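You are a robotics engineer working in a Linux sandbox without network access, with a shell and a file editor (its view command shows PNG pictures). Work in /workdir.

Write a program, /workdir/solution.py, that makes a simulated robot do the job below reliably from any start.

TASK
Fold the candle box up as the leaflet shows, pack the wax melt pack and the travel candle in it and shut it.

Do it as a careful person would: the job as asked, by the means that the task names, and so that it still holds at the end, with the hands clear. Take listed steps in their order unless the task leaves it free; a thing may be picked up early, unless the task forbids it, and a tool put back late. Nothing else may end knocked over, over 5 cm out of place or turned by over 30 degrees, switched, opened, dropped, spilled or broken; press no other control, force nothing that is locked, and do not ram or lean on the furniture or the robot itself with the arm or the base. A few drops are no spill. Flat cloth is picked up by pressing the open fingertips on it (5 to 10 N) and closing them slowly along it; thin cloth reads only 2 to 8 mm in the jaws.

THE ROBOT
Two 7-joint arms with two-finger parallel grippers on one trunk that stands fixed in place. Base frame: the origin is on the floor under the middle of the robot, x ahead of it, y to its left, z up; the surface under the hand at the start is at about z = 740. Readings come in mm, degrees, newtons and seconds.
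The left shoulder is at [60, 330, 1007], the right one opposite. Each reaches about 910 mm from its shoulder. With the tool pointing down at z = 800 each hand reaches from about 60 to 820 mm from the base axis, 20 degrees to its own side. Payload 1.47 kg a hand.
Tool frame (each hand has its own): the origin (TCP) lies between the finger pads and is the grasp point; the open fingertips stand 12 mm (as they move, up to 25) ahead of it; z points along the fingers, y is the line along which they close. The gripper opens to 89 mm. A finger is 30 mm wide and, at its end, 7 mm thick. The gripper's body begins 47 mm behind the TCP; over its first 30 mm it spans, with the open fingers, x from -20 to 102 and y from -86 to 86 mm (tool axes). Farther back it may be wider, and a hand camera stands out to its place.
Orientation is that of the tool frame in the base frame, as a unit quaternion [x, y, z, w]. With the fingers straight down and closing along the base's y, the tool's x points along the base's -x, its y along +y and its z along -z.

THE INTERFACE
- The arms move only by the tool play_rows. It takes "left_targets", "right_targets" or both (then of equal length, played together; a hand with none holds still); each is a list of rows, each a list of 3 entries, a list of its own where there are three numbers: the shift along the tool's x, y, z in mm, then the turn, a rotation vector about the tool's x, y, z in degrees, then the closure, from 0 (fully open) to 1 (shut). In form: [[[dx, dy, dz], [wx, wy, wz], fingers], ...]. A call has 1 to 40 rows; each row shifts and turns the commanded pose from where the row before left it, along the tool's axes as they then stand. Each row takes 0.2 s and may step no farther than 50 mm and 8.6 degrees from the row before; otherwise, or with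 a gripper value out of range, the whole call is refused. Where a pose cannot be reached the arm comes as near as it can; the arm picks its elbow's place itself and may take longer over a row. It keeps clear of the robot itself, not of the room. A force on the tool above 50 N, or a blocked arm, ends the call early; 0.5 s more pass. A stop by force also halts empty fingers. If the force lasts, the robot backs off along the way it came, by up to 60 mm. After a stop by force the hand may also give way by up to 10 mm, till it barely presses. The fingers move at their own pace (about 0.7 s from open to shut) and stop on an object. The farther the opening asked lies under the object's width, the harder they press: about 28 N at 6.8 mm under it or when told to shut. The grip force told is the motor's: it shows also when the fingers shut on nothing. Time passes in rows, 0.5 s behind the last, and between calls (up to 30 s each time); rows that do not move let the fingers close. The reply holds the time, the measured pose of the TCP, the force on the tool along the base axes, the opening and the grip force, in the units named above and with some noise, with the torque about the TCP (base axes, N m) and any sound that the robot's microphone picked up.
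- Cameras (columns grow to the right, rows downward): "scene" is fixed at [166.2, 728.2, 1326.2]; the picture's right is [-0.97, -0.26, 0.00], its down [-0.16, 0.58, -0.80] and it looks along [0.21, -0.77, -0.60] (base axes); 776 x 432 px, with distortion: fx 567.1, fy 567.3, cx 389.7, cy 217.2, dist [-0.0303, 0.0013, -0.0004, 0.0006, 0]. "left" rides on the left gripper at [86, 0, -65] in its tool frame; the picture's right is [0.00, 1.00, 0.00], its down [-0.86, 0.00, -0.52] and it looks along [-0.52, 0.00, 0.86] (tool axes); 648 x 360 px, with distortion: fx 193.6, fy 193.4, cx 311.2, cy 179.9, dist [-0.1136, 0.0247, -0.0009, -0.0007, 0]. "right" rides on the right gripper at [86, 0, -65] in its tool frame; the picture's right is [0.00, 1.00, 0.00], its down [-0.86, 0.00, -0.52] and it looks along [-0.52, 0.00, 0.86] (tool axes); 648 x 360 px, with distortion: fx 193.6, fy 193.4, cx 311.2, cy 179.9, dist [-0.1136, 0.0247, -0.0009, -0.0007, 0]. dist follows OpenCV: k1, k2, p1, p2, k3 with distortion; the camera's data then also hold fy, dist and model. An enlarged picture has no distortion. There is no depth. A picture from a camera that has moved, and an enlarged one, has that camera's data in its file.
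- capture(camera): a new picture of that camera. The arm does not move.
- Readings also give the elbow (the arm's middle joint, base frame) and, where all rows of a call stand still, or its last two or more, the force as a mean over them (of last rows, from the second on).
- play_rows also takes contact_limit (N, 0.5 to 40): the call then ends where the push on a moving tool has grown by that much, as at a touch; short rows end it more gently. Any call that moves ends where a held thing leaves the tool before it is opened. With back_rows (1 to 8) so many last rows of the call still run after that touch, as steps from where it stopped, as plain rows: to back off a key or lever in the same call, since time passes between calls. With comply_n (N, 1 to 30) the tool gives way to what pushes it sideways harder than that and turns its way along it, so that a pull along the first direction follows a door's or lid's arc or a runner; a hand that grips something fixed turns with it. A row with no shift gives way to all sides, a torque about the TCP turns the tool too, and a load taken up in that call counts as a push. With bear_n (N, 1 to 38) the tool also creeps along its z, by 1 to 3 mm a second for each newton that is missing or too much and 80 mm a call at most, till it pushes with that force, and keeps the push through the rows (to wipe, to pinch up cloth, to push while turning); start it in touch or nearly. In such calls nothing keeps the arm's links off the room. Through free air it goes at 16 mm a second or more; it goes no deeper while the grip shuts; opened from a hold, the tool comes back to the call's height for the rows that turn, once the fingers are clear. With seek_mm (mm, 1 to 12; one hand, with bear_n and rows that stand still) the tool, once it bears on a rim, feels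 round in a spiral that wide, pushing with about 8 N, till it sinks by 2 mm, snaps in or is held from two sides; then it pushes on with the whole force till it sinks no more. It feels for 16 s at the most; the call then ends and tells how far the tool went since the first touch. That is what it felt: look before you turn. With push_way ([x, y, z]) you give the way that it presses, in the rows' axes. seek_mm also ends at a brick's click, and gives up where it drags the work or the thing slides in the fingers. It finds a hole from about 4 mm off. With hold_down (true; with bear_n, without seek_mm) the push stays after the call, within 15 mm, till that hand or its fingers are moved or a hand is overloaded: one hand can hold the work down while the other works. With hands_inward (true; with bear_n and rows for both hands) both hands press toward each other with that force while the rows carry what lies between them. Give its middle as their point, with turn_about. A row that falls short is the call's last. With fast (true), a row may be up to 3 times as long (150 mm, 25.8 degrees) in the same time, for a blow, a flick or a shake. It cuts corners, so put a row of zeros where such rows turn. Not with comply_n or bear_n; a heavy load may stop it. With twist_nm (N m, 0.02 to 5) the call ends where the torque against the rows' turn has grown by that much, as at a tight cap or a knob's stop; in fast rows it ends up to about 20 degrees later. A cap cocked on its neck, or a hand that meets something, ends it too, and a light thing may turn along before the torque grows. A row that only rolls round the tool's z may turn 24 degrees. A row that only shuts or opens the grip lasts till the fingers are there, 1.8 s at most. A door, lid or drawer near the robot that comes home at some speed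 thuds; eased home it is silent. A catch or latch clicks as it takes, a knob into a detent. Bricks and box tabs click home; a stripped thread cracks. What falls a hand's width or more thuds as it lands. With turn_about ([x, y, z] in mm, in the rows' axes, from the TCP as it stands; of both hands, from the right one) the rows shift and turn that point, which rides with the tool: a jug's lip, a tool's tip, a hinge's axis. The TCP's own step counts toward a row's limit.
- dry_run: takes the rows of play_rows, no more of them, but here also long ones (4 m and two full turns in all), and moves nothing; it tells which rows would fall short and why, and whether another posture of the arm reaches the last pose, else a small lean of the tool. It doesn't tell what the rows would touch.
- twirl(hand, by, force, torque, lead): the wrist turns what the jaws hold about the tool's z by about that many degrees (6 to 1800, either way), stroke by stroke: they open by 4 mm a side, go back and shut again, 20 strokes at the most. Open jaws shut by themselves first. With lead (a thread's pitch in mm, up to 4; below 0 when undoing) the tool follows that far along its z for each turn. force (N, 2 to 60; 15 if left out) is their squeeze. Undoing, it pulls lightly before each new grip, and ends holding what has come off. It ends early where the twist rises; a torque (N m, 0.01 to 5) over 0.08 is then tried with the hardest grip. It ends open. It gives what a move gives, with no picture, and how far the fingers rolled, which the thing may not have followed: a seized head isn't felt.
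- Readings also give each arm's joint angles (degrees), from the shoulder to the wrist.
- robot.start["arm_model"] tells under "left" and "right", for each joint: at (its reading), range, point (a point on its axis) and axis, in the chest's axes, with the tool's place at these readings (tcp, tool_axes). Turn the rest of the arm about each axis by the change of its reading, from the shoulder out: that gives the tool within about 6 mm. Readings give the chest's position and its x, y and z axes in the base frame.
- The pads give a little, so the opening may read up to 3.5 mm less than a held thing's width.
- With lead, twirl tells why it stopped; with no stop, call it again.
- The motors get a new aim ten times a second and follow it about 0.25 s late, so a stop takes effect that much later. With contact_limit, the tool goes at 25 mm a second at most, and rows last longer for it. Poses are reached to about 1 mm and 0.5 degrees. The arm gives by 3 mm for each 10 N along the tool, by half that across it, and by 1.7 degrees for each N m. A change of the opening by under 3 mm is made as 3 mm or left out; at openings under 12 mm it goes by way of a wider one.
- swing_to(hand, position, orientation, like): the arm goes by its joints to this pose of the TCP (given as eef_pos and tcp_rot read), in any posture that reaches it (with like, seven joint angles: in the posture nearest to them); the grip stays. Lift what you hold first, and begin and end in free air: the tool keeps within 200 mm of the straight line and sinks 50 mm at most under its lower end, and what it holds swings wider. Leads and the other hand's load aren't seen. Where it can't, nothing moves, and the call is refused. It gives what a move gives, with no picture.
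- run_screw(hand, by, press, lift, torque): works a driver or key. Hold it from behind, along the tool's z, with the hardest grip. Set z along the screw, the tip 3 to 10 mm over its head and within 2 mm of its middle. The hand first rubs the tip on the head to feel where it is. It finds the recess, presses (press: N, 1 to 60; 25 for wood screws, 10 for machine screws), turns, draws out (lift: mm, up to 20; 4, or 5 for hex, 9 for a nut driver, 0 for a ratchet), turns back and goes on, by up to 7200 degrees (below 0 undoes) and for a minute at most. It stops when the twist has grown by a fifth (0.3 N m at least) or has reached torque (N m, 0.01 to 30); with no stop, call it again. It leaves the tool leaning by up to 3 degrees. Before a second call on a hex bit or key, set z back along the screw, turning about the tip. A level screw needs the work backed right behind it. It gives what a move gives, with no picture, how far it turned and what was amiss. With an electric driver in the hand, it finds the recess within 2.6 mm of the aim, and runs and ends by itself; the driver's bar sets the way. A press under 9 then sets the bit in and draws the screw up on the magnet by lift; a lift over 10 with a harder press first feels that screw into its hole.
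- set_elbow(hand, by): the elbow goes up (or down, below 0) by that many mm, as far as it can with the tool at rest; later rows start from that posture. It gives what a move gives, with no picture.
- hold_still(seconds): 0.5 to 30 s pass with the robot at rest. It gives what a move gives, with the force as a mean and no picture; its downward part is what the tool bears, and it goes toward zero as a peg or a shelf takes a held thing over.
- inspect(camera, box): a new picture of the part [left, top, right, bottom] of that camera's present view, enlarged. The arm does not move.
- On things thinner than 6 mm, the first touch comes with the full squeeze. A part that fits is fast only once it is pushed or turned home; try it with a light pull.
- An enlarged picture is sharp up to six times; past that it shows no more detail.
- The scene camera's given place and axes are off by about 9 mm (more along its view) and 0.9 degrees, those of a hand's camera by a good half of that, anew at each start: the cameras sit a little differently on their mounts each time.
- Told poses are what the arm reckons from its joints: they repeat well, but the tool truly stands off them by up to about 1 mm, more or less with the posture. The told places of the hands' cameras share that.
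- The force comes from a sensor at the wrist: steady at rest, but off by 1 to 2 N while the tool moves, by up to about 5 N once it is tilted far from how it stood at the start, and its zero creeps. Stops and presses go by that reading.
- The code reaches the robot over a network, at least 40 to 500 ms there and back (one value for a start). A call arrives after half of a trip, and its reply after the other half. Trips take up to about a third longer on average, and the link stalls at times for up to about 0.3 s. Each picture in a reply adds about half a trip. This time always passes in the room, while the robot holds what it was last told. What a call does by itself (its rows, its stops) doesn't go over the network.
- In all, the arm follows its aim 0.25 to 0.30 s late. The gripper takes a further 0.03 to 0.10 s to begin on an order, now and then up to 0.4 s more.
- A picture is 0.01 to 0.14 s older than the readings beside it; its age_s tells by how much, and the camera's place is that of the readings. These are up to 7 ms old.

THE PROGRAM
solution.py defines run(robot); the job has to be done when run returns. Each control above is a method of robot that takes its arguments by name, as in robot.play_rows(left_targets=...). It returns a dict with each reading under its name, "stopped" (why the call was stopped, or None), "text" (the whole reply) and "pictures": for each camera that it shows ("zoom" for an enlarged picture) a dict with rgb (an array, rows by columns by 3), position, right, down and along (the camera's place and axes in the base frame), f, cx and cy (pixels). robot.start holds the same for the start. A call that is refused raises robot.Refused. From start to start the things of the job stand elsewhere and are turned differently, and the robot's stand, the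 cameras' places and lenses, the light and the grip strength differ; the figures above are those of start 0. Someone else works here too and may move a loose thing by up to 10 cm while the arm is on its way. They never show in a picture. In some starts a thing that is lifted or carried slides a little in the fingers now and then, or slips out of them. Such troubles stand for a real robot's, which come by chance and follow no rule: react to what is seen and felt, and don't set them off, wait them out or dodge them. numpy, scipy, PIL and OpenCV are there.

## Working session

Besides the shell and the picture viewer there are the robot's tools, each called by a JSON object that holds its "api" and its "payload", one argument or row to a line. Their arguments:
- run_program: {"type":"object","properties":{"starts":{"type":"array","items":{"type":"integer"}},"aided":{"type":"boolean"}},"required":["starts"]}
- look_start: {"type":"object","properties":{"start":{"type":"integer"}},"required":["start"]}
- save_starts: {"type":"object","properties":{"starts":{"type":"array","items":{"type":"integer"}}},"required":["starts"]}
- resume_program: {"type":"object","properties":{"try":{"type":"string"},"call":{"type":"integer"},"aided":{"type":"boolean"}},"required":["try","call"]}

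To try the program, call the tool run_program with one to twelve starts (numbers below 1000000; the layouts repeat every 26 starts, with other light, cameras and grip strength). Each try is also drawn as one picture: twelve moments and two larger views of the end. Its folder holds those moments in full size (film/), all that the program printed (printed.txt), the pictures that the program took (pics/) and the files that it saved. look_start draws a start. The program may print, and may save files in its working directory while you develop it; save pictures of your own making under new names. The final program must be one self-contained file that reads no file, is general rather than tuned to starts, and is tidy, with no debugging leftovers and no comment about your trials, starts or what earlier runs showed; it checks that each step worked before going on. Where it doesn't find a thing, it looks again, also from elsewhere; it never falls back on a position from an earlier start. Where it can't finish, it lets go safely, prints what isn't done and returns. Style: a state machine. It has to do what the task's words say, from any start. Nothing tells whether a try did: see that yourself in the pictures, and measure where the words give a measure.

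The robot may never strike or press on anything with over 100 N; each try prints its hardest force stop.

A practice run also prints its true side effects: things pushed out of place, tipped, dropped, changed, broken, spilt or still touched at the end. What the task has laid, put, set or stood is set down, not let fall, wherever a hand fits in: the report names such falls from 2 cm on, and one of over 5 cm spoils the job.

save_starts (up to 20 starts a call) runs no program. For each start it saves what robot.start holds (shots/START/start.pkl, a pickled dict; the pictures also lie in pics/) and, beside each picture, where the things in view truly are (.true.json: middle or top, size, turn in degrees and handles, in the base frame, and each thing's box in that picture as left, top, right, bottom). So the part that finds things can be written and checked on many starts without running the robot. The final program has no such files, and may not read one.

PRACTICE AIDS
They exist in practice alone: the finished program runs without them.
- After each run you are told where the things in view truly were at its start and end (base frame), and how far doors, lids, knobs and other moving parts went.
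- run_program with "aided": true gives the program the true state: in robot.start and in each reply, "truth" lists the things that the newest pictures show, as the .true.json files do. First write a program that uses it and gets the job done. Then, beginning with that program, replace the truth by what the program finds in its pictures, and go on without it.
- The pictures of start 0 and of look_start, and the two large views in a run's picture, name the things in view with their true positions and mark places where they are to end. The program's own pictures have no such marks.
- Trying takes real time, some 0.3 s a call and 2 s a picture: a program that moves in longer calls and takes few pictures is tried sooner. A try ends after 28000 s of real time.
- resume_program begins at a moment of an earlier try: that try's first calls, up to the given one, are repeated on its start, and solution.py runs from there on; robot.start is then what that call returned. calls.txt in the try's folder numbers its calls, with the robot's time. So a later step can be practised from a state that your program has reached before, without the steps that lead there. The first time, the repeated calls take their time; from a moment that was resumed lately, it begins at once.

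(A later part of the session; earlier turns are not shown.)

```bash
cd /workdir; ls; wc -l src/*.py
```

```text
__pycache__
dev
pics
runs
shots
solution.py
src
start0
  143 src/dev_tail.py
   81 src/fake.py
  460 src/p1_base.py
  403 src/p2_vision.py
  838 src/p3_job.py
 1925 total
```

```bash
cd /workdir; cat src/p1_base.py
```

```text
"""Folds the candle box, packs the wax melt pack and the travel candle in it and shuts it.

The job is a state machine (class Job). Every state looks first, acts, and checks what it did.
Motions are written in the box frame: origin in the middle of the box floor on the table,
+Y toward the lid, +X toward the side that is nearer to the robot, z up. The "front" hand works
at the front wall, the "rear" hand at the lid. Lengths are in mm, angles in degrees, forces in N.
"""
import copy
import re
from collections import Counter, namedtuple
from contextlib import suppress
from functools import partial
from itertools import product, takewhile

import cv2
import numpy as np
from scipy.spatial.transform import Rotation

TABLE = 740.0
X, Y, UP = np.eye(3)


class Failed(Exception):
    """A step did not work."""


# ---------------------------------------------------------------------------- geometry

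def vec(*values):
    return np.array(values, float)


def sind(angle):
    return np.sin(np.radians(angle))


def cosd(angle):
    return np.cos(np.radians(angle))


def turn(axis, angle):
    """The rotation about a unit axis."""
    return cv2.Rodrigues(np.radians(angle) * np.asarray(axis, float))[0]


def rotation_between(start, end):
    """The rotation vector that takes one frame to another, in the first one's axes."""
    return Rotation.from_matrix(start.T @ end).as_rotvec(degrees=True)


def frame(z, x):
    z = z / np.linalg.norm(z)
    x = x - z * (x @ z)
    x = x / np.linalg.norm(x)
    return np.column_stack([x, np.cross(z, x), z])


def cuboid(low, high):
    return np.array(list(product(*zip(low, high))), float)


# ---------------------------------------------------------------------------- arms and grippers

OPEN = 88.8
PAD_HALF_WIDTH = 15.0
PAD_THICKNESS = 6.5
GRIPPER_SOLIDS = [cuboid((-24, -56, z - 28), (36, 56, z)) for z in range(-44, -200, -28)] + [
    cuboid((30, -22, -104), (114, 22, -60)), cuboid((-58, -22, -124), (-24, 22, -76))]
# Balls round the gripper (x, y, z in the tool frame and radius) and the arm's radius, with some room.
GRIPPER_BALLS = np.array([(0, 0, -230, 55), (0, 0, -180, 50), (-38, 0, -100, 32), (60, 0, -82, 28), (93, 0, -82, 30),
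                          *((0, side * y, z, radius) for side in (1, -1) for y, z, radius in
                            ((22, -130, 40), (22, -75, 40), (62, -42, 26), (30, 0, 28)))], float)
ARM_RADIUS = 70.0

Way = namedtuple("Way", "position axes closure")


def tool(camera, lean=0.0, toward=0.0):
    """Fingers down, the camera at one azimuth, the wrist leant toward another."""
    upright = frame(-UP, vec(cosd(camera), sind(camera), 0))
    return turn((-sind(toward), cosd(toward), 0), lean) @ upright


def tip_depth(width):
    """How far the fingertips stand ahead of the TCP at this opening."""
    return np.sqrt(55.0 ** 2 - (width / 2 - 8.9) ** 2) - 29.8


FINGER_EDGE = (-PAD_HALF_WIDTH, 0, tip_depth(0))    # the shut fingertips' edge away from the camera


def closure(width):
    return float(np.clip(1 - width / OPEN, 0, 1))


def divide(start, end, count):
    """So many even steps from one waypoint to the next."""
    spin = np.radians(rotation_between(start.axes, end.axes))
    return [Way(start.position + share * (end.position - start.position),
                start.axes @ cv2.Rodrigues(share * spin)[0], end.closure)
            for share in np.arange(1, count + 1) / count]


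def steps_needed(start, end, step):
    shift = np.linalg.norm(end.position - start.position)
    spin = rotation_between(start.axes, end.axes)
    most = 23.0 if shift < 0.01 and np.linalg.norm(spin[:2]) < 0.01 else 8.0
    return int(np.ceil(max(shift / step, np.linalg.norm(spin) / most, 0.5) - 1e-6))


def gripper_balls(position, axes):
    return np.c_[position + GRIPPER_BALLS[:, :3] @ axes.T, GRIPPER_BALLS[:, 3]]


def crowding(balls, others):
    """Grows as two sets of balls overlap; each is given moment by moment, or once if it is at rest."""
    if balls.ndim == others.ndim == 3:
        balls, others = balls[:len(others)], others[:len(balls)]
    ours, theirs = balls[..., :, None, :], others[..., None, :, :]
    overlap = ours[..., 3] + theirs[..., 3] - np.linalg.norm(ours[..., :3] - theirs[..., :3], axis=-1)
    return (np.maximum(0, overlap.max(axis=(0, 2))) ** 2).sum() / 120


class Chain:
    """An arm's kinematics, for choosing postures that later rows can follow."""

    def __init__(self, start, name):
        model = start["arm_model"][name]
        chest, axes = np.array(start["chest position"]), np.array(start["chest axes"]).T
        self.outward = 1 if name == "left" else -1
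        self.home = np.array(model["at"])
        self.low, self.high = np.array(model["range"]).T
        self.points = np.array(model["point"]) @ axes.T + chest
        self.axes = np.array(model["axis"]) @ axes.T
        self.axes /= np.linalg.norm(self.axes, axis=1, keepdims=True)
        self.tcp = axes @ model["tcp"] + chest
        self.tool = Rotation.from_matrix(axes @ np.array(model["tool_axes"]).T).as_matrix()
        self.elbow_room = np.inf if name == "left" else 450.0

    def forward(self, joints):
        """The tool's position and axes, and each joint's point and axis."""
        spin, shift = np.eye(3), np.zeros(3)
        points, axes = np.empty((7, 3)), np.empty((7, 3))
        for i, angle in enumerate(joints - self.home):
            points[i], axes[i] = spin @ self.points[i] + shift, spin @ self.axes[i]
            spin = spin @ turn(self.axes[i], angle)
            shift = points[i] - spin @ self.points[i]
        return spin @ self.tcp + shift, spin @ self.tool, points, axes

    @staticmethod
    def jacobian(position, points, axes):
        return np.vstack([np.cross(axes, position - points).T / 300, axes.T])

    def solve(self, way, joints):
        """The joints at a waypoint, found by the least motion from these; None if out of reach."""
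        for _ in range(30):
            position, axes, points, joint_axes = self.forward(joints)
            spin = axes @ cv2.Rodrigues(axes.T @ way.axes)[0].ravel()
            error = np.concatenate([(way.position - position) / 300, spin])
            size = np.linalg.norm(error)
            if size < 1e-3:
                return joints
            jacobian = self.jacobian(position, points, joint_axes)
            damped = jacobian @ jacobian.T + 1e-4 * np.eye(6)
            change = jacobian.T @ np.linalg.solve(damped, error * min(1, 0.3 / size))
            joints = joints + np.degrees(change)
        return None

    def strains(self, joints):
        """Penalties: first for an elbow far out, then for a low one, singular postures and joint limits."""
        position, _, points, axes = self.forward(joints)
        beyond = self.outward * points[3, 1] + 85 * abs(axes[3, 1]) + 55 - self.elbow_room
        ease = np.linalg.svd(self.jacobian(position, points, axes), compute_uv=False)[-1]
        margins = np.delete(np.minimum(joints - self.low, self.high - joints), 3)
        shortfalls = np.maximum(0, (beyond, 1250 - points[3, 2], 0.35 - ease, 30 - abs(joints[5]), 30 - margins.min()))
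        return ((shortfalls / (18, 60, 0.055, 9, 13)) ** (4, 2, 2, 2, 4)) * (5, 1, 1, 1, 2)

    def swing_strain(self, path):
        """Grows as joints along a swing take the elbow far out, or the tool down or off the straight line."""
        places = np.array([self.forward(joints)[0] for joints in path])
        astray = np.linalg.norm(places - np.linspace(places[0], places[-1], len(path)), axis=1).max()
        sunk = places[[0, -1], 2].min() - places[:, 2].min()
        return max(self.strains(joints)[0] for joints in path) + (astray / 110) ** 4 + (sunk / 25) ** 4

    def balls(self, joints):
        """Balls round the arm, from the middle of the upper arm on, and round the gripper."""
        position, axes, points, joint_axes = self.forward(joints)
        elbow, wrist = points[3], points[5]
        bend = wrist - joint_axes[4] * (joint_axes[4] @ (wrist - elbow))
        arm = np.vstack([(points[1] + elbow) / 2, elbow, np.linspace(bend, wrist, 8)])
        return np.vstack([np.c_[arm, np.full(len(arm), ARM_RADIUS)], gripper_balls(position, axes)])

    def follow(self, joints, ways):
        """The joints at each waypoint when rows lead through them, and the worst strain on the way."""
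        worst, here, path = self.strains(joints), ways[0], []
        for way in ways:
            count = steps_needed(here, way, 20.0)
            if count > 1:
                for row in divide(here, way, (count + 2) // 3):
                    reached = self.solve(row, joints)
                    joints = joints if reached is None else reached
                    worst = np.maximum(worst, 500 if reached is None else self.strains(joints))
                here = way
            path.append(joints)
        return path, worst.sum()

    def postures(self, way):
        """Some easy postures at a waypoint that differ in the elbow's place or the wrist's roll."""
        offset = way.position - self.points[0]
        bearing = -self.outward * np.degrees(np.arctan2(offset[1], offset[0]))
        found = []
        for swivel, tilt, roll in product((0, -35, 35, -70, 70), (-15, 15, -45, 45), (-110, 110)):
            joints = self.solve(way, vec(bearing + swivel, tilt, -swivel, 120, 0, 60, roll))
            if joints is not None:
                joints = (joints + 180) % 360 - 180
                if (self.strains(joints).sum() < 50 and np.all((self.low < joints) & (joints < self.high))
                        and all(np.abs(joints - other).max() > 10 for other in found)):
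                    found.append(joints)
        return found


# How an arm may follow waypoints: by rows alone, or after a swing into a posture. transit holds its
# balls on the way to the first waypoint, limbs the arm's balls at each of them.
Course = namedtuple("Course", "swing cost transit limbs")
Swing = namedtuple("Swing", "start end posture")


class Hand:
    """One hand: its readings and its last waypoint (aim)."""

    def __init__(self, name, readings):
        self.name, self.readings = name, readings
        self.chain = Chain(readings, name)
        self.aim = Way(self.position, self.axes, closure(self.width))

    def read(self, key):
        return np.array(self.readings[f"{self.name}_{key}"], float)

    position = property(lambda self: self.read("eef_pos"))
    axes = property(lambda self: Rotation.from_quat(self.read("tcp_rot")).as_matrix())
    force = property(lambda self: self.read("contact_force"))
    width = property(lambda self: float(self.read("grip_width")))
    joints = property(lambda self: self.read("joint angles"))

    def aim_where_it_is(self):
        self.aim = Way(self.position, self.axes, self.aim.closure)

    def shifted(self, shift=(0, 0, 0), width=None):
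        """The present aim, shifted along the base axes."""
        return Way(self.aim.position + shift, self.aim.axes,
                   self.aim.closure if width is None else closure(width))

    def aloft(self, way, other, room=200):
        """A waypoint near this one with room for a swing, also from the other hand's position."""
        x, y, z = way.position - 60 * way.axes[:, 2]
        if np.hypot(x - other[0], y - other[1]) < room:
            y = other[1] + room * self.chain.outward
        return Way(vec(min(x, 560), y, max(z, TABLE + 210)), way.axes, self.aim.closure)

    def courses(self, ways, other=None):
        """The courses for following waypoints; with the other hand's position, also those with a swing."""
        chain = self.chain

        def rows(joints, start, end, count):
            return chain.follow(joints, [start, *divide(start, end, count)])
        options = [(None, *rows(self.joints, self.aim, ways[0], 9))]
        if other is not None:
            for room in (200, 120, 0):
                start = self.aloft(self.aim, other, room)
                rising, at_first = rows(self.joints, self.aim, start, 3)
                if at_first < 20:
                    break
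            end = self.aloft(ways[0], other)
            for posture in chain.postures(end):
                swinging = np.linspace(rising[-1], posture, 10)
                sinking, at_last = rows(posture, end, ways[0], 4)
                effort = 5 + np.abs(posture - rising[-1]).sum() / 300 + chain.swing_strain(swinging)
                options.append((Swing(start, end, posture), [*rising, *swinging, *sinking],
                                at_first + at_last / 2 + effort))
        found = []
        for swing, transit, cost in options:
            path, strain = chain.follow(transit[-1], ways)
            found.append(Course(swing, strain + cost / (1 if swing else 2), np.array([*map(chain.balls, transit[1:])]),
                                np.array([chain.balls(at)[:-len(GRIPPER_BALLS)] for at in path])))
        return found

    def solids(self):
        """Convex hulls of the gripper's body and the forearm, which may hide things."""
        position, axes = self.position, self.axes
        links = [*self.chain.forward(self.joints)[2][3:6], position - 230 * axes[:, 2]]
        block = cuboid((-48,) * 3, (48,) * 3)
        return ([position + solid @ axes.T for solid in GRIPPER_SOLIDS]
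                + [point + block for a, b in zip(links, links[1:]) for point in np.linspace(a, b, 5)])


# One step of a rehearsed state: each hand's waypoint, and the hands that approach theirs in it.
Moment = namedtuple("Moment", "ways approaching")


class Body:
    """Moves both hands through waypoints given in the base frame."""

    def __init__(self, robot):
        self.robot = robot
        self.readings = dict(robot.start)
        self.left, self.right = self.hands = [Hand(n, self.readings) for n in ("left", "right")]
        self.script = []

    def call(self, control, **arguments):
        try:
            reply = getattr(self.robot, control)(**arguments)
        except self.robot.Refused as refusal:
            raise Failed(f"{control} was refused: {refusal}") from None
        self.readings.update(reply)
        return reply

    def require(self, fine, trouble):
        if not fine:
            raise Failed(trouble)

    def wait(self, seconds):
        self.call("hold_still", seconds=seconds)

    def move(self, hand, *ways, **options):
        return self.play({hand: ways}, **options)

    def play(self, paths, step=35.0, **options):
        """Plays equally long lists of waypoints together; returns the last reply."""
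        hands, legs = list(paths), list(zip(*paths.values()))
        for _ in range(12):
            rows, last = [], [hand.aim for hand in hands]
            for leg in legs:
                count = max(steps_needed(a, b, step) for a, b in zip(last, leg))
                rows += zip(*(divide(a, b, count) for a, b in zip(last, leg)))
                last = leg
            reply = self.play_rows(hands, rows[:40], options)
            stop, done = reply["stopped"], 40
            if stop and "left the tool" in stop:
                row = re.search(r"row (\d+)", stop)
                done = int(row.group(1)) - 1 if row else 0
            elif stop and "as was asked" in stop:
                return reply
            elif stop:
                raise Failed(stop)
            legs = rows[done:]
            if not legs:
                return reply
        raise Failed("the move was interrupted again and again")

    def play_rows(self, hands, rows, options):
        targets = {}
        for hand, ways in zip(hands, zip(*rows)):
            targets[hand.name + "_targets"] = [
                [(a.axes.T @ (b.position - a.position)).tolist(),
                 rotation_between(a.axes, b.axes).tolist(), b.closure]
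                for a, b in zip((hand.aim, *ways), ways)]
        reply = self.call("play_rows", **targets, **options)
        misses = re.findall(r"short by ([\d.]+) mm and ([\d.]+) degrees", reply["text"])
        for hand, way in zip(hands, rows[-1]):
            hand.aim = way
            if reply["stopped"] or misses:
                hand.aim_where_it_is()
            elif "bear_n" in options:
                hand.aim = way._replace(position=hand.position)
        if any(float(mm) > 4 or float(degrees) > 4 for mm, degrees in misses):
            raise Failed("a pose was out of reach")
        return reply

    def bear(self, hand, force, direction, seconds=2.0, stay=False, shift=(0, 0, 0)):
        """Pushes along a direction of the base frame; with stay, till the hand is next moved."""
        if force > 15 and -hand.force @ direction < 4:
            self.bear(hand, 8, direction, 1.0, stay)
        way = hand.aim.axes.T @ direction / np.linalg.norm(direction)
        keep = {"hold_down": True} if stay else {}
        return self.move(hand, *[hand.shifted(shift)] * round(seconds / 0.2), step=3, bear_n=force,
                         push_way=way.tolist(), **keep)

    def rise(self, height, *hands):
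        """Lifts hands straight up into free air, where aim and pose agree again."""
        self.play({hand: [hand.shifted(UP * max(0, TABLE + height - hand.aim.position[2]))] * 2
                   for hand in hands})
        for hand in hands:
            if (np.linalg.norm(hand.position - hand.aim.position) > 1.5
                    or np.linalg.norm(rotation_between(hand.axes, hand.aim.axes)) > 1):
                hand.aim_where_it_is()

    def approach(self, hovers):
        """Takes hands to waypoints in free air, the farther one first, in postures fit for what is to follow."""
        ahead = self.moments_ahead(hovers)
        waiting = sorted(hovers, key=lambda hand: hovers[hand].position[0])
        while waiting:
            hand = waiting.pop()
            courses = self.best_courses(hand, ahead, bool(waiting))
            for other in waiting:
                self.give_way(other, courses[0].transit)
            self.take_course(hand, hovers[hand], courses)

    def other(self, hand):
        return self.right if hand is self.left else self.left

    def moments_ahead(self, hovers):
        """What the script expects from this approach on."""
        while self.script and not self.script[0].approaching:
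            self.script.pop(0)
        self.script = self.script[1:]
        return [Moment({hand.name: hovers.get(hand, hand.aim) for hand in self.hands}, ()), *self.script]

    def courses_ahead(self, hand, other, ahead, may_swing):
        """A hand's courses up to its next approach, past the other hand's gripper."""
        ahead = list(takewhile(lambda moment: hand.name not in moment.approaching, ahead))
        gripper = np.array([gripper_balls(*moment.ways[other.name][:2]) for moment in ahead])
        return [course._replace(cost=course.cost + crowding(course.limbs, gripper))
                for course in hand.courses([moment.ways[hand.name] for moment in ahead],
                                           other.position if may_swing else None)]

    def best_courses(self, hand, ahead, other_is_free):
        """A hand's courses that suit what lies ahead of both arms; best first."""
        other = self.other(hand)
        standing = other.chain.balls(other.joints)
        for may_swing in (False, True):
            theirs = self.courses_ahead(other, hand, ahead, may_swing and other_is_free)
            ours = self.courses_ahead(hand, other, ahead, may_swing)
            costs = [our.cost + (0 if other_is_free else crowding(our.transit, standing))
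                     + min(their.cost + crowding(our.limbs, their.limbs) for their in theirs) for our in ours]
            if costs[0] < 12:
                break
        return [ours[i]._replace(cost=costs[i]) for i in np.argsort(costs)]

    def give_way(self, hand, transit):
        """Moves a hand toward its own side till its arm is clear of the other's transit."""
        ways = [hand.shifted(distance * hand.chain.outward * Y) for distance in range(0, 301, 50)]
        for way, joints in zip(ways, hand.chain.follow(hand.joints, ways)[0]):
            if crowding(transit, hand.chain.balls(joints)) < 2:
                break
        if way is not ways[0]:
            courses = hand.courses([way], self.other(hand).position)
            self.take_course(hand, way, sorted(courses, key=lambda course: course.cost + crowding(
                transit, course.transit[-1]) + crowding(course.transit, transit[0])))

    def take_course(self, hand, way, courses):
        """Goes to a waypoint by the first of these courses for which the robot finds a way."""
        for course in courses:
            self.require(course.cost < courses[0].cost + 100, f"the {hand.name} arm found no safe way")
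            if course.swing is None or self.swing(hand, *course.swing):
                break
        self.move(hand, way, step=45.0)

    def swing(self, hand, start, end, posture):
        """Goes by rows to one waypoint and by the joints to another; tells whether the robot would."""
        if hand.aim is not start:
            self.move(hand, start, step=45.0)
            hand.aim = start
        try:
            self.call("swing_to", hand=hand.name, position=end.position.tolist(), like=posture.tolist(),
                      orientation=Rotation.from_matrix(end.axes).as_quat().tolist())
        except Failed:
            return False
        hand.aim = end
        self.require(np.linalg.norm(hand.position - end.position) < 5, "the arm did not reach its posture")
        return True
```

```bash
cd /workdir; cat src/p2_vision.py
```

```text
# ---------------------------------------------------------------------------- the things' shapes

HALF = 1.3                      # half the card's thickness; hinges lie this high
FLOOR_X, FLOOR_Y = 69.0, 64.0   # hinge lines round the floor
EAR_Y = 60.7
SIDE, WALL, WALL_TOP = 39.5, 39.0, 7.0
LID_X, LID = 64.4, 118.0
FRONT_MIDDLE = -60.5            # middle of the doubled front wall

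Panel = namedtuple("Panel", "name parent hinge outward outline")


def symmetric(*half):
    return [*half, *((-x, y) for x, y in reversed(half))]


def box_panels():
    """The flat blank's convex panels, parents first; each folds upward about its hinge."""
    panels = [
        Panel("floor", None, None, None, symmetric((69, -64), (69, 64))),
        Panel("front", "floor", (0, -64), -Y, symmetric((70.5, -103), (70.5, -64))),
        Panel("top", "front", (0, -103), -Y, symmetric((66, -110), (66, -103))),
        Panel("inner", "top", (0, -110), -Y, symmetric((63, -148), (66, -110))),
        Panel("back", "floor", (0, 64), Y, symmetric((70.5, 64), (70.5, 103))),
        Panel("lid", "back", (0, 103), Y, symmetric((64.4, 103), (64.4, 221))),
        Panel("flap", "lid", (0, 221), Y, symmetric((58.5, 221), (58.5, 236), (47.5, 251)))]
    wing = [(0, 6), (5, 8), (12, 12), (19, 20), (26, 30), (31, 40), (31, 98), (0, 109)]
    for side, s in (("near", 1), ("far", -1)):
        def flipped(*points):
            return [(s * x, y) for x, y in points]
        panels += [
            Panel(side, "floor", (s * 69, 0), s * X,
                  flipped((69, -60.7), (108.5, -60.7), (108.5, 60.7), (69, 60.7))),
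            Panel(side + " front ear", side, (0, -60.7), -Y,
                  flipped((71.5, -60.7), (71.5, -111), (96.5, -111), (106.5, -92), (106.5, -60.7))),
            Panel(side + " back ear", side, (0, 60.7), Y,
                  flipped((71.5, 60.7), (71.5, 107), (97.5, 107), (106.5, 89), (106.5, 60.7))),
            Panel(side + " wing", "lid", (s * 64.4, 0), s * X,
                  flipped(*((64.4 + depth, 103 + along) for depth, along in wing))),
            Panel(side + " tab", "inner", None, None,
                  flipped((19.5, -148), (19.5, -151.3), (56, -151.3), (56, -148)))]
    return panels


def prism(outline, height):
    return np.array([(x, y, z) for z in (0, height) for x, y in outline], float)


PANELS = box_panels()
SLABS = [prism(panel.outline, 2 * HALF) for panel in PANELS]
HINGES = [panel.name for panel in PANELS if panel.hinge is not None]


def box_axes(box):
    """The box frame's axes; they are left-handed when the lid lies to the robot's left."""
    return turn(UP, box["yaw"]) * (box["mirror"], 1, 1)


def box_solids(box):
    """The panels' corners in the base frame.

    box holds x, y, yaw, mirror, each hinge's angle, how far the floor has risen about the near
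    side's hinge, and its pitch about the blank's front end.
    """
    spin, shift = box_axes(box), vec(box["x"], box["y"], TABLE)
    for pivot, tilt in ((-150 * Y, turn(X, box["pitch"])), (vec(FLOOR_X, 0, HALF), turn(Y, box["rise"]))):
        spin, shift = spin @ tilt, shift + spin @ (pivot - tilt @ pivot)
    placed, solids = {None: (spin, shift)}, []
    for panel, slab in zip(PANELS, SLABS):
        spin, shift = placed[panel.parent]
        if panel.hinge is not None:
            angle = box[panel.name] + box["rise"] * (panel.name == "near")
            hinge = vec(*panel.hinge, HALF)
            fold = turn((panel.outward[1], -panel.outward[0], 0), angle)
            spin, shift = spin @ fold, shift + spin @ (hinge - fold @ hinge)
        placed[panel.name] = spin, shift
        solids.append(slab @ spin.T + shift)
    return solids


def rings(*sizes):
    """Level circles, each given by its radius and height."""
    return np.array([(radius * cosd(angle), radius * sind(angle), height)
                     for radius, height in sizes for angle in range(0, 360, 20)])


# label: the part of the top that is not of the item's colour; route: how it is carried over the
# box frame to its slot, which is the last point; camera: where the hand's camera points there.
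Item = namedtuple("Item", "name colour shape label width route camera")
WAX = Item("wax melt pack", "mint", prism(symmetric((25, -46), (25, 46)), 24), None, 50,
           [(-170, 90), (-135, 5), (-24, 5)], -90)
CANDLE = Item("travel candle", "copper", rings((25, 0), (27, 23), (25.5, 28)), rings((23, 28)), 54,
              [(-150, -110), (33, -110), (33, 5)], 180)


def wall_form(front, top, inner, sides, ears):
    return {"front": front, "top": top, "inner": inner, "near": sides, "far": sides,
            "near front ear": ears, "far front ear": ears}


def lid_form(back, lid, wings, flap):
    return {"back": back, "lid": lid, "near wing": wings, "far wing": wings, "flap": flap}


# How the front wall may be found while it is being folded, and the lid while it is being shut.
WALL_FLAT, WALL_RAISED = wall_form(2, 0, 0, 76, 83), wall_form(48, 5, 5, 76, 83)
WALL_CURLED, WALL_LOCKED = wall_form(52, 34, 69, 76, 83), wall_form(89, 84, 96, 88, 90)
SPRUNG_OPEN, WINGS_IN = lid_form(50, 35, 55, 54), lid_form(90, 70, 86, 54)
FLAP_OUTSIDE, FLAP_IN = lid_form(87, 81, 86, 52), lid_form(87, 89, 86, 89)


# ---------------------------------------------------------------------------- seeing

CANVAS = (820, 440)
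CELL = 4.0
PLAN = np.stack(np.meshgrid(np.arange(100, 820, CELL), np.arange(-560, 640, CELL), [TABLE],
                            indexing="ij"), -1)[:, :, 0]


class Camera:
    """A hand camera: its lens, the table's colour in it and how it truly sits on its mount."""

    def __init__(self, picture):
        self.focal, self.centre = picture["f"], (vec(*CANVAS) - 1) / 2
        lens = np.array([[picture["f"], 0, picture["cx"]],
                         [0, picture.get("fy", picture["f"]), picture["cy"]], [0, 0, 1]])
        ideal = np.array([[self.focal, 0, self.centre[0]], [0, self.focal, self.centre[1]], [0, 0, 1]])
        self.maps = cv2.initUndistortRectifyMap(lens, np.array(picture.get("dist", np.zeros(5))), None,
                                                ideal, CANVAS, cv2.CV_32FC1)
        self.error = np.zeros(6)
        self.white = None


class View:
    """A picture without distortion, its colours told apart relative to the table's."""

    def __init__(self, camera, picture, solids):
        self.camera = camera
        self.position = np.array(picture["position"], float)
        self.axes = np.array([picture[key] for key in ("right", "down", "along")], float)
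        raw = np.asarray(picture["rgb"], np.float32)
        rgb = cv2.remap(cv2.GaussianBlur(raw, (0, 0), 0.7), *camera.maps, cv2.INTER_LINEAR)
        inside = cv2.remap(np.ones(raw.shape[:2], np.float32), *camera.maps, cv2.INTER_LINEAR) > 0.99
        in_front = [solid for solid in solids if self.local(solid)[:, 2].min() > 10]
        self.seen = inside & (self.draw(in_front) == 0)
        if camera.white is None:
            table = self.sample(rgb * self.seen[..., None], PLAN[55:115, 75:225]).reshape(-1, 3)
            pale = table.min(axis=1)
            camera.white = np.median(table[pale >= np.percentile(pale[pale > 0], 60)], axis=0) + 2
        self.rgb = (rgb + 2) / camera.white
        red, self.light, blue = np.log(self.rgb).transpose(2, 0, 1)
        ruddy, warm = red - self.light, self.light - blue
        brown = ruddy > 0.07 - 0.028 * self.light
        self.card = self.seen & brown & (warm < 0.55) & (ruddy < 0.32) & (self.light > -1.9)
        self.bare = self.seen & ~brown & (self.light > -1.3)
        self.cloth = (warm > 0.5) | (ruddy < -0.13)
        green = cv2.GaussianBlur(ruddy, (0, 0), 1.0)
        off_cloth = cv2.blur(np.float32(green < -0.11), (11, 11)) < 0.25
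        self.colours = {"mint": (green < -0.038) & off_cloth & (self.light > -0.9),
                        "copper": (ruddy > 0.11) & (ruddy > 0.85 * warm + 0.02) & (self.light > -1.8)}

    def local(self, points):
        local = (points - self.position) @ self.axes.T
        error = self.camera.error
        return local @ cv2.Rodrigues(np.radians(error[3:]))[0].T + error[:3]

    def project(self, points):
        local = self.local(points)
        return local[..., :2] / np.maximum(local[..., 2:], 10) * self.camera.focal + self.camera.centre

    def sample(self, image, points):
        return self.lookup(image, self.project(points))

    @staticmethod
    def lookup(image, pixels):
        return cv2.remap(image.astype(np.float32, copy=False), pixels.astype(np.float32), None,
                         cv2.INTER_LINEAR)

    def draw(self, solids):
        """The mask that convex solids cover."""
        mask = np.zeros(CANVAS[::-1], np.uint8)
        for solid in solids:
            corners = np.round(np.clip(self.project(solid), -4000, 4000) * 8).astype(np.int32)
            cv2.fillConvexPoly(mask, cv2.convexHull(corners), 1, shift=3)
        return mask

    def outline(self, solids):
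        """Points on the solids' common silhouette: two corners, the share between, the normal.

        The normal is the unit of later measures: a pixel long, or a millimetre where that is more.
        """
        rows, first = [], 0
        for solid in solids:
            pixels, depths = self.project(solid), self.local(solid)[:, 2]
            if depths.min() > 15:
                hull = cv2.convexHull(pixels.astype(np.float32), returnPoints=False).ravel()
                for a, b in zip(hull, np.roll(hull, -1)):
                    edge = pixels[b] - pixels[a]
                    length = np.linalg.norm(edge)
                    count = int(min(length, np.linalg.norm(solid[b] - solid[a])) / 3)
                    for share in (np.arange(count) + 0.5) / max(count, 1):
                        unit = max(1, self.camera.focal * ((1 - share) / depths[a] + share / depths[b]))
                        rows.append((first + a, first + b, share, *(unit / length * vec(edge[1], -edge[0]))))
            first += len(solid)
        rows = np.array(rows).reshape(-1, 5)
        if len(rows):
            beyond = self.trace(np.vstack(solids), rows) + 2 * rows[:, 3:]
            rows = rows[self.lookup(self.draw(solids), beyond[None])[0] < 0.2]
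        return rows

    def trace(self, corners, rows):
        pixels = self.project(corners)
        a, b = pixels[rows[:, 0].astype(int)], pixels[rows[:, 1].astype(int)]
        return a + rows[:, 2:3] * (b - a)

    def edges(self, pixels, normals, span):
        """How far along each normal the card ends (nan if it doesn't), and where that can be told."""
        reach = np.arange(-span, span + 0.1, 0.5)
        lines = pixels[:, None] + reach[:, None] * normals[:, None]
        card, bare = self.lookup(self.card, lines), self.lookup(self.bare, lines)
        drop = cv2.blur(card[:, :-1] * bare[:, 1:], (3, 1))
        middle = reach[np.argmax(drop * (1 - 0.01 * np.abs(reach[1:])), axis=1)] + 0.25
        close = pixels[:, None] + (middle[:, None] + np.arange(-3, 3.1, 0.5))[..., None] * normals[:, None]
        tint = self.lookup(self.rgb[..., 0] - self.rgb[..., 1], close)
        inner, outer = tint[:, :2].mean(axis=1), tint[:, -2:].mean(axis=1)
        share = np.clip((tint - outer[:, None]) / np.maximum(inner - outer, 1e-3)[:, None], 0, 1)
        offset = middle - 3.25 + 0.5 * share.sum(axis=1)
        clean = ((drop.max(axis=1) > 0.1) & (inner - outer > 0.012)
                 & (self.lookup(self.bare, close[:, -3:]).min(axis=1) > 0.5))
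        telling = (card + bare)[:, np.abs(reach) <= 3].min(axis=1) > 0.5
        return np.where(clean, offset, np.nan), telling


def climb(score, guess, steps, rounds):
    """Pattern search over the entries named in steps, halving them after each round."""
    best, top = dict(guess), score(guess)
    for scale in 0.5 ** np.arange(rounds):
        for _ in range(6):
            before = top
            for key, sign in product(steps, (1, -1)):
                trial = {**best, key: best[key] + sign * scale * steps[key]}
                value = score(trial)
                if value > top:
                    best, top = trial, value
            if top == before:
                break
    return best, top


def find_blank(views):
    """The flat blank's rough x, y and yaw anywhere on the table, and how well it matches."""
    evidence = sum(view.sample(view.card.astype(int) - view.bare, PLAN) for view in views) / len(views)
    evidence = np.pad(evidence, 70).astype(np.float32)
    best = (-np.inf, 0, 0, 0)
    for yaw in range(0, 360, 4):
        shape = np.zeros((141, 141), np.uint8)
        for slab in SLABS:
            corners = (slab @ turn(UP, yaw).T)[:, 1::-1] / CELL + 70
            cv2.fillConvexPoly(shape, cv2.convexHull(np.round(corners * 8).astype(np.int32)), 1, shift=3)
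        template = 2.0 * shape - cv2.dilate(shape, np.ones((9, 9), np.uint8))
        match = cv2.matchTemplate(evidence, template.astype(np.float32), cv2.TM_CCORR)
        cell = np.unravel_index(match.argmax(), match.shape)
        best = max(best, (match[cell] / np.abs(template).sum(), *PLAN[cell][:2], yaw))
    return best


def match_box(views, box, steps):
    """Coarse fit: lays the box over as much card and as little bare table as it can."""
    evidence = [view.card.astype(np.float32) - view.bare for view in views]

    def score(trial):
        solids = box_solids(trial)
        return sum(cv2.mean(image * view.draw(solids))[0] for view, image in zip(views, evidence))
    return climb(score, box, steps, 4)[0]


Fit = namedtuple("Fit", "box agreement doubt")


def fit_box(views, box, spread, cameras=(), spans=(9, 6, 4, 3, 3)):
    """Fine fit of the box's silhouette to the card's edges.

    spread gives the entries that may change, each with its prior deviation. The mounts of the
    cameras named are fitted along with them. The result tells the share of each view's
    silhouette that lies on an edge, and each entry's remaining deviation.
    """
    keys, prior, box = list(spread), box, dict(box)
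    deviation = np.r_[[spread[key] for key in keys], np.tile([5, 5, 5, 0.6, 0.6, 0.6], len(cameras))]
    for span in spans:
        solids = box_solids(box)
        corners = np.vstack(solids)
        nudged = [np.vstack(box_solids({**box, key: box[key] + 0.1})) for key in keys]
        normal_matrix = np.diag(deviation ** -2.0)
        pull = np.concatenate([[prior[key] - box[key] for key in keys],
                               *(-camera.error for camera in cameras)]) / deviation ** 2
        agreement = []
        for view in views:
            rows = view.outline(solids)
            if len(rows) < 10:
                continue
            pixels, normals = view.trace(corners, rows), rows[:, 3:]
            moved = [view.trace(other, rows) for other in nudged]
            for camera, i in product(cameras, range(6)):
                camera.error[i] += 0.1
                moved.append(view.trace(corners, rows))
                camera.error[i] -= 0.1
            slopes = (((np.array(moved) - pixels) * normals).sum(axis=2) / (normals ** 2).sum(axis=1)).T / 0.1
            offsets, telling = view.edges(pixels, normals, span)
            found = np.isfinite(offsets)
            offsets = np.where(found, offsets, 0)
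            weights = found / (1 + (offsets / (span / 3.5)) ** 2) ** 2 / 1.5 ** 2
            normal_matrix += slopes.T @ (slopes * weights[:, None])
            pull += slopes.T @ (weights * offsets)
            agreement.append(((found & telling & (np.abs(offsets) < 1.8)).sum(), telling.sum()))
        covariance = np.linalg.inv(normal_matrix)
        change = covariance @ pull
        for key, value in zip(keys, change):
            box[key] += value
        for camera, value in zip(cameras, change[len(keys):].reshape(-1, 6)):
            camera.error += value
    return Fit(box, np.array(agreement).reshape(-1, 2), dict(zip(keys, np.sqrt(np.diag(covariance)))))


def placed(shape, place):
    return shape @ turn(UP, place["yaw"]).T + (place["x"], place["y"], place["z"])


def find_item(item, views, region, base=TABLE):
    """The item's x, y and yaw within a region of the plan, or None if it isn't to be seen there."""
    masks = [view.colours[item.colour] & view.seen for view in views]
    known = [mask | (view.seen & (view.light > -1.1)) for view, mask in zip(views, masks)]
    halfway = PLAN + UP * (base - TABLE + item.shape[:, 2].mean())
    plan = sum(view.sample(mask, halfway) for view, mask in zip(views, masks))
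    density = (cv2.GaussianBlur(plan, (0, 0), 5) - cv2.GaussianBlur(plan, (0, 0), 12)) * region

    def overlap(place):
        both = either = 0
        solid = placed(item.shape, place)
        for view, coloured, telling in zip(views, masks, known):
            inner = view.draw([solid]) > 0
            outer = view.draw([1.8 * solid - 0.8 * solid.mean(axis=0)]) > 0
            if item.label is not None:
                inner &= view.draw([placed(item.label, place)]) == 0
            both += np.count_nonzero(inner & coloured)
            either += np.count_nonzero((inner & telling) | (outer & coloured))
        return both / (either + 30)

    if item is CANDLE:
        steps, offsets = {"x": 6, "y": 6}, list(product(range(-27, 28, 9), range(-27, 28, 9), [0]))
    else:
        steps, offsets = {"x": 12, "y": 12, "yaw": 12}, list(product([0], [0], range(0, 180, 20)))
    best, top = None, 0.45
    for _ in range(6):
        cell = np.unravel_index(density.argmax(), density.shape)
        if density[cell] < 0.02:
            break
        cv2.circle(density, (int(cell[1]), int(cell[0])), 15, 0, cv2.FILLED)
        x, y, _ = PLAN[cell]
        seeds = [{"x": x + dx, "y": y + dy, "z": base, "yaw": yaw} for dx, dy, yaw in offsets]
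        place, value = climb(overlap, max(seeds, key=overlap), steps, 5)
        if value > top:
            best, top = place, value
    return best


def cloth_plan(views):
    """The cells of the plan that most views show under cloth."""
    votes = sum(view.sample(view.cloth & view.seen, PLAN) for view in views)
    voters = sum(view.sample(view.seen & (view.light > -1.3), PLAN) for view in views)
    return votes > 0.6 * voters + 0.1


def work_area(views, box):
    """The x of the table's front edge, and the y of the cloths on both sides of the blank."""
    middle = np.abs(PLAN[0, :, 1] - box["y"]) < 250
    steps = 0
    for view in views:
        light = view.sample(view.light, PLAN)
        seen = cv2.erode(view.sample(view.seen & ~view.card, PLAN), np.ones((5, 5))) > 0.99
        steps = steps + (np.clip(light[2:] - light[:-2], -0.3, 0.3) * (seen[2:] & seen[:-2]))[:, middle]
    ahead = PLAN[1:-1, 0, 0]
    edge = ahead[np.argmax(steps.sum(axis=1) * (ahead < box["x"]))]
    band = (PLAN[:, 0, 0] > edge + 20) & (PLAN[:, 0, 0] < edge + 220)
    taken = PLAN[0, cloth_plan(views)[band].sum(axis=0) >= 4, 1]
    right = max(taken[taken < box["y"] - 100], default=box["y"] - 320)
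    left = min(taken[taken > box["y"] + 100], default=box["y"] + 320)
    return edge, right, left


def find_snag(views, box):
    """Where to pinch a cloth that lies on the blank's end; None if the blank is free."""
    card = np.zeros(PLAN.shape[:2], np.uint8)
    for solid in box_solids(box):
        cells = np.round((solid - PLAN[0, 0])[:, 1::-1] / CELL).astype(np.int32)
        cv2.fillConvexPoly(card, cv2.convexHull(cells), 1)
    cloth = np.uint8(cloth_plan(views))
    solid = CELL * cv2.distanceTransform(cloth, cv2.DIST_L2, 5) >= 12
    distance = CELL * (cv2.distanceTransform(1 - card, cv2.DIST_L2, 5) - cv2.distanceTransform(card, cv2.DIST_L2, 5))
    if not solid.any() or distance[solid].min() > 18:
        return None
    return PLAN[solid & (distance < distance[solid].min() + 5)].mean(axis=0)
```

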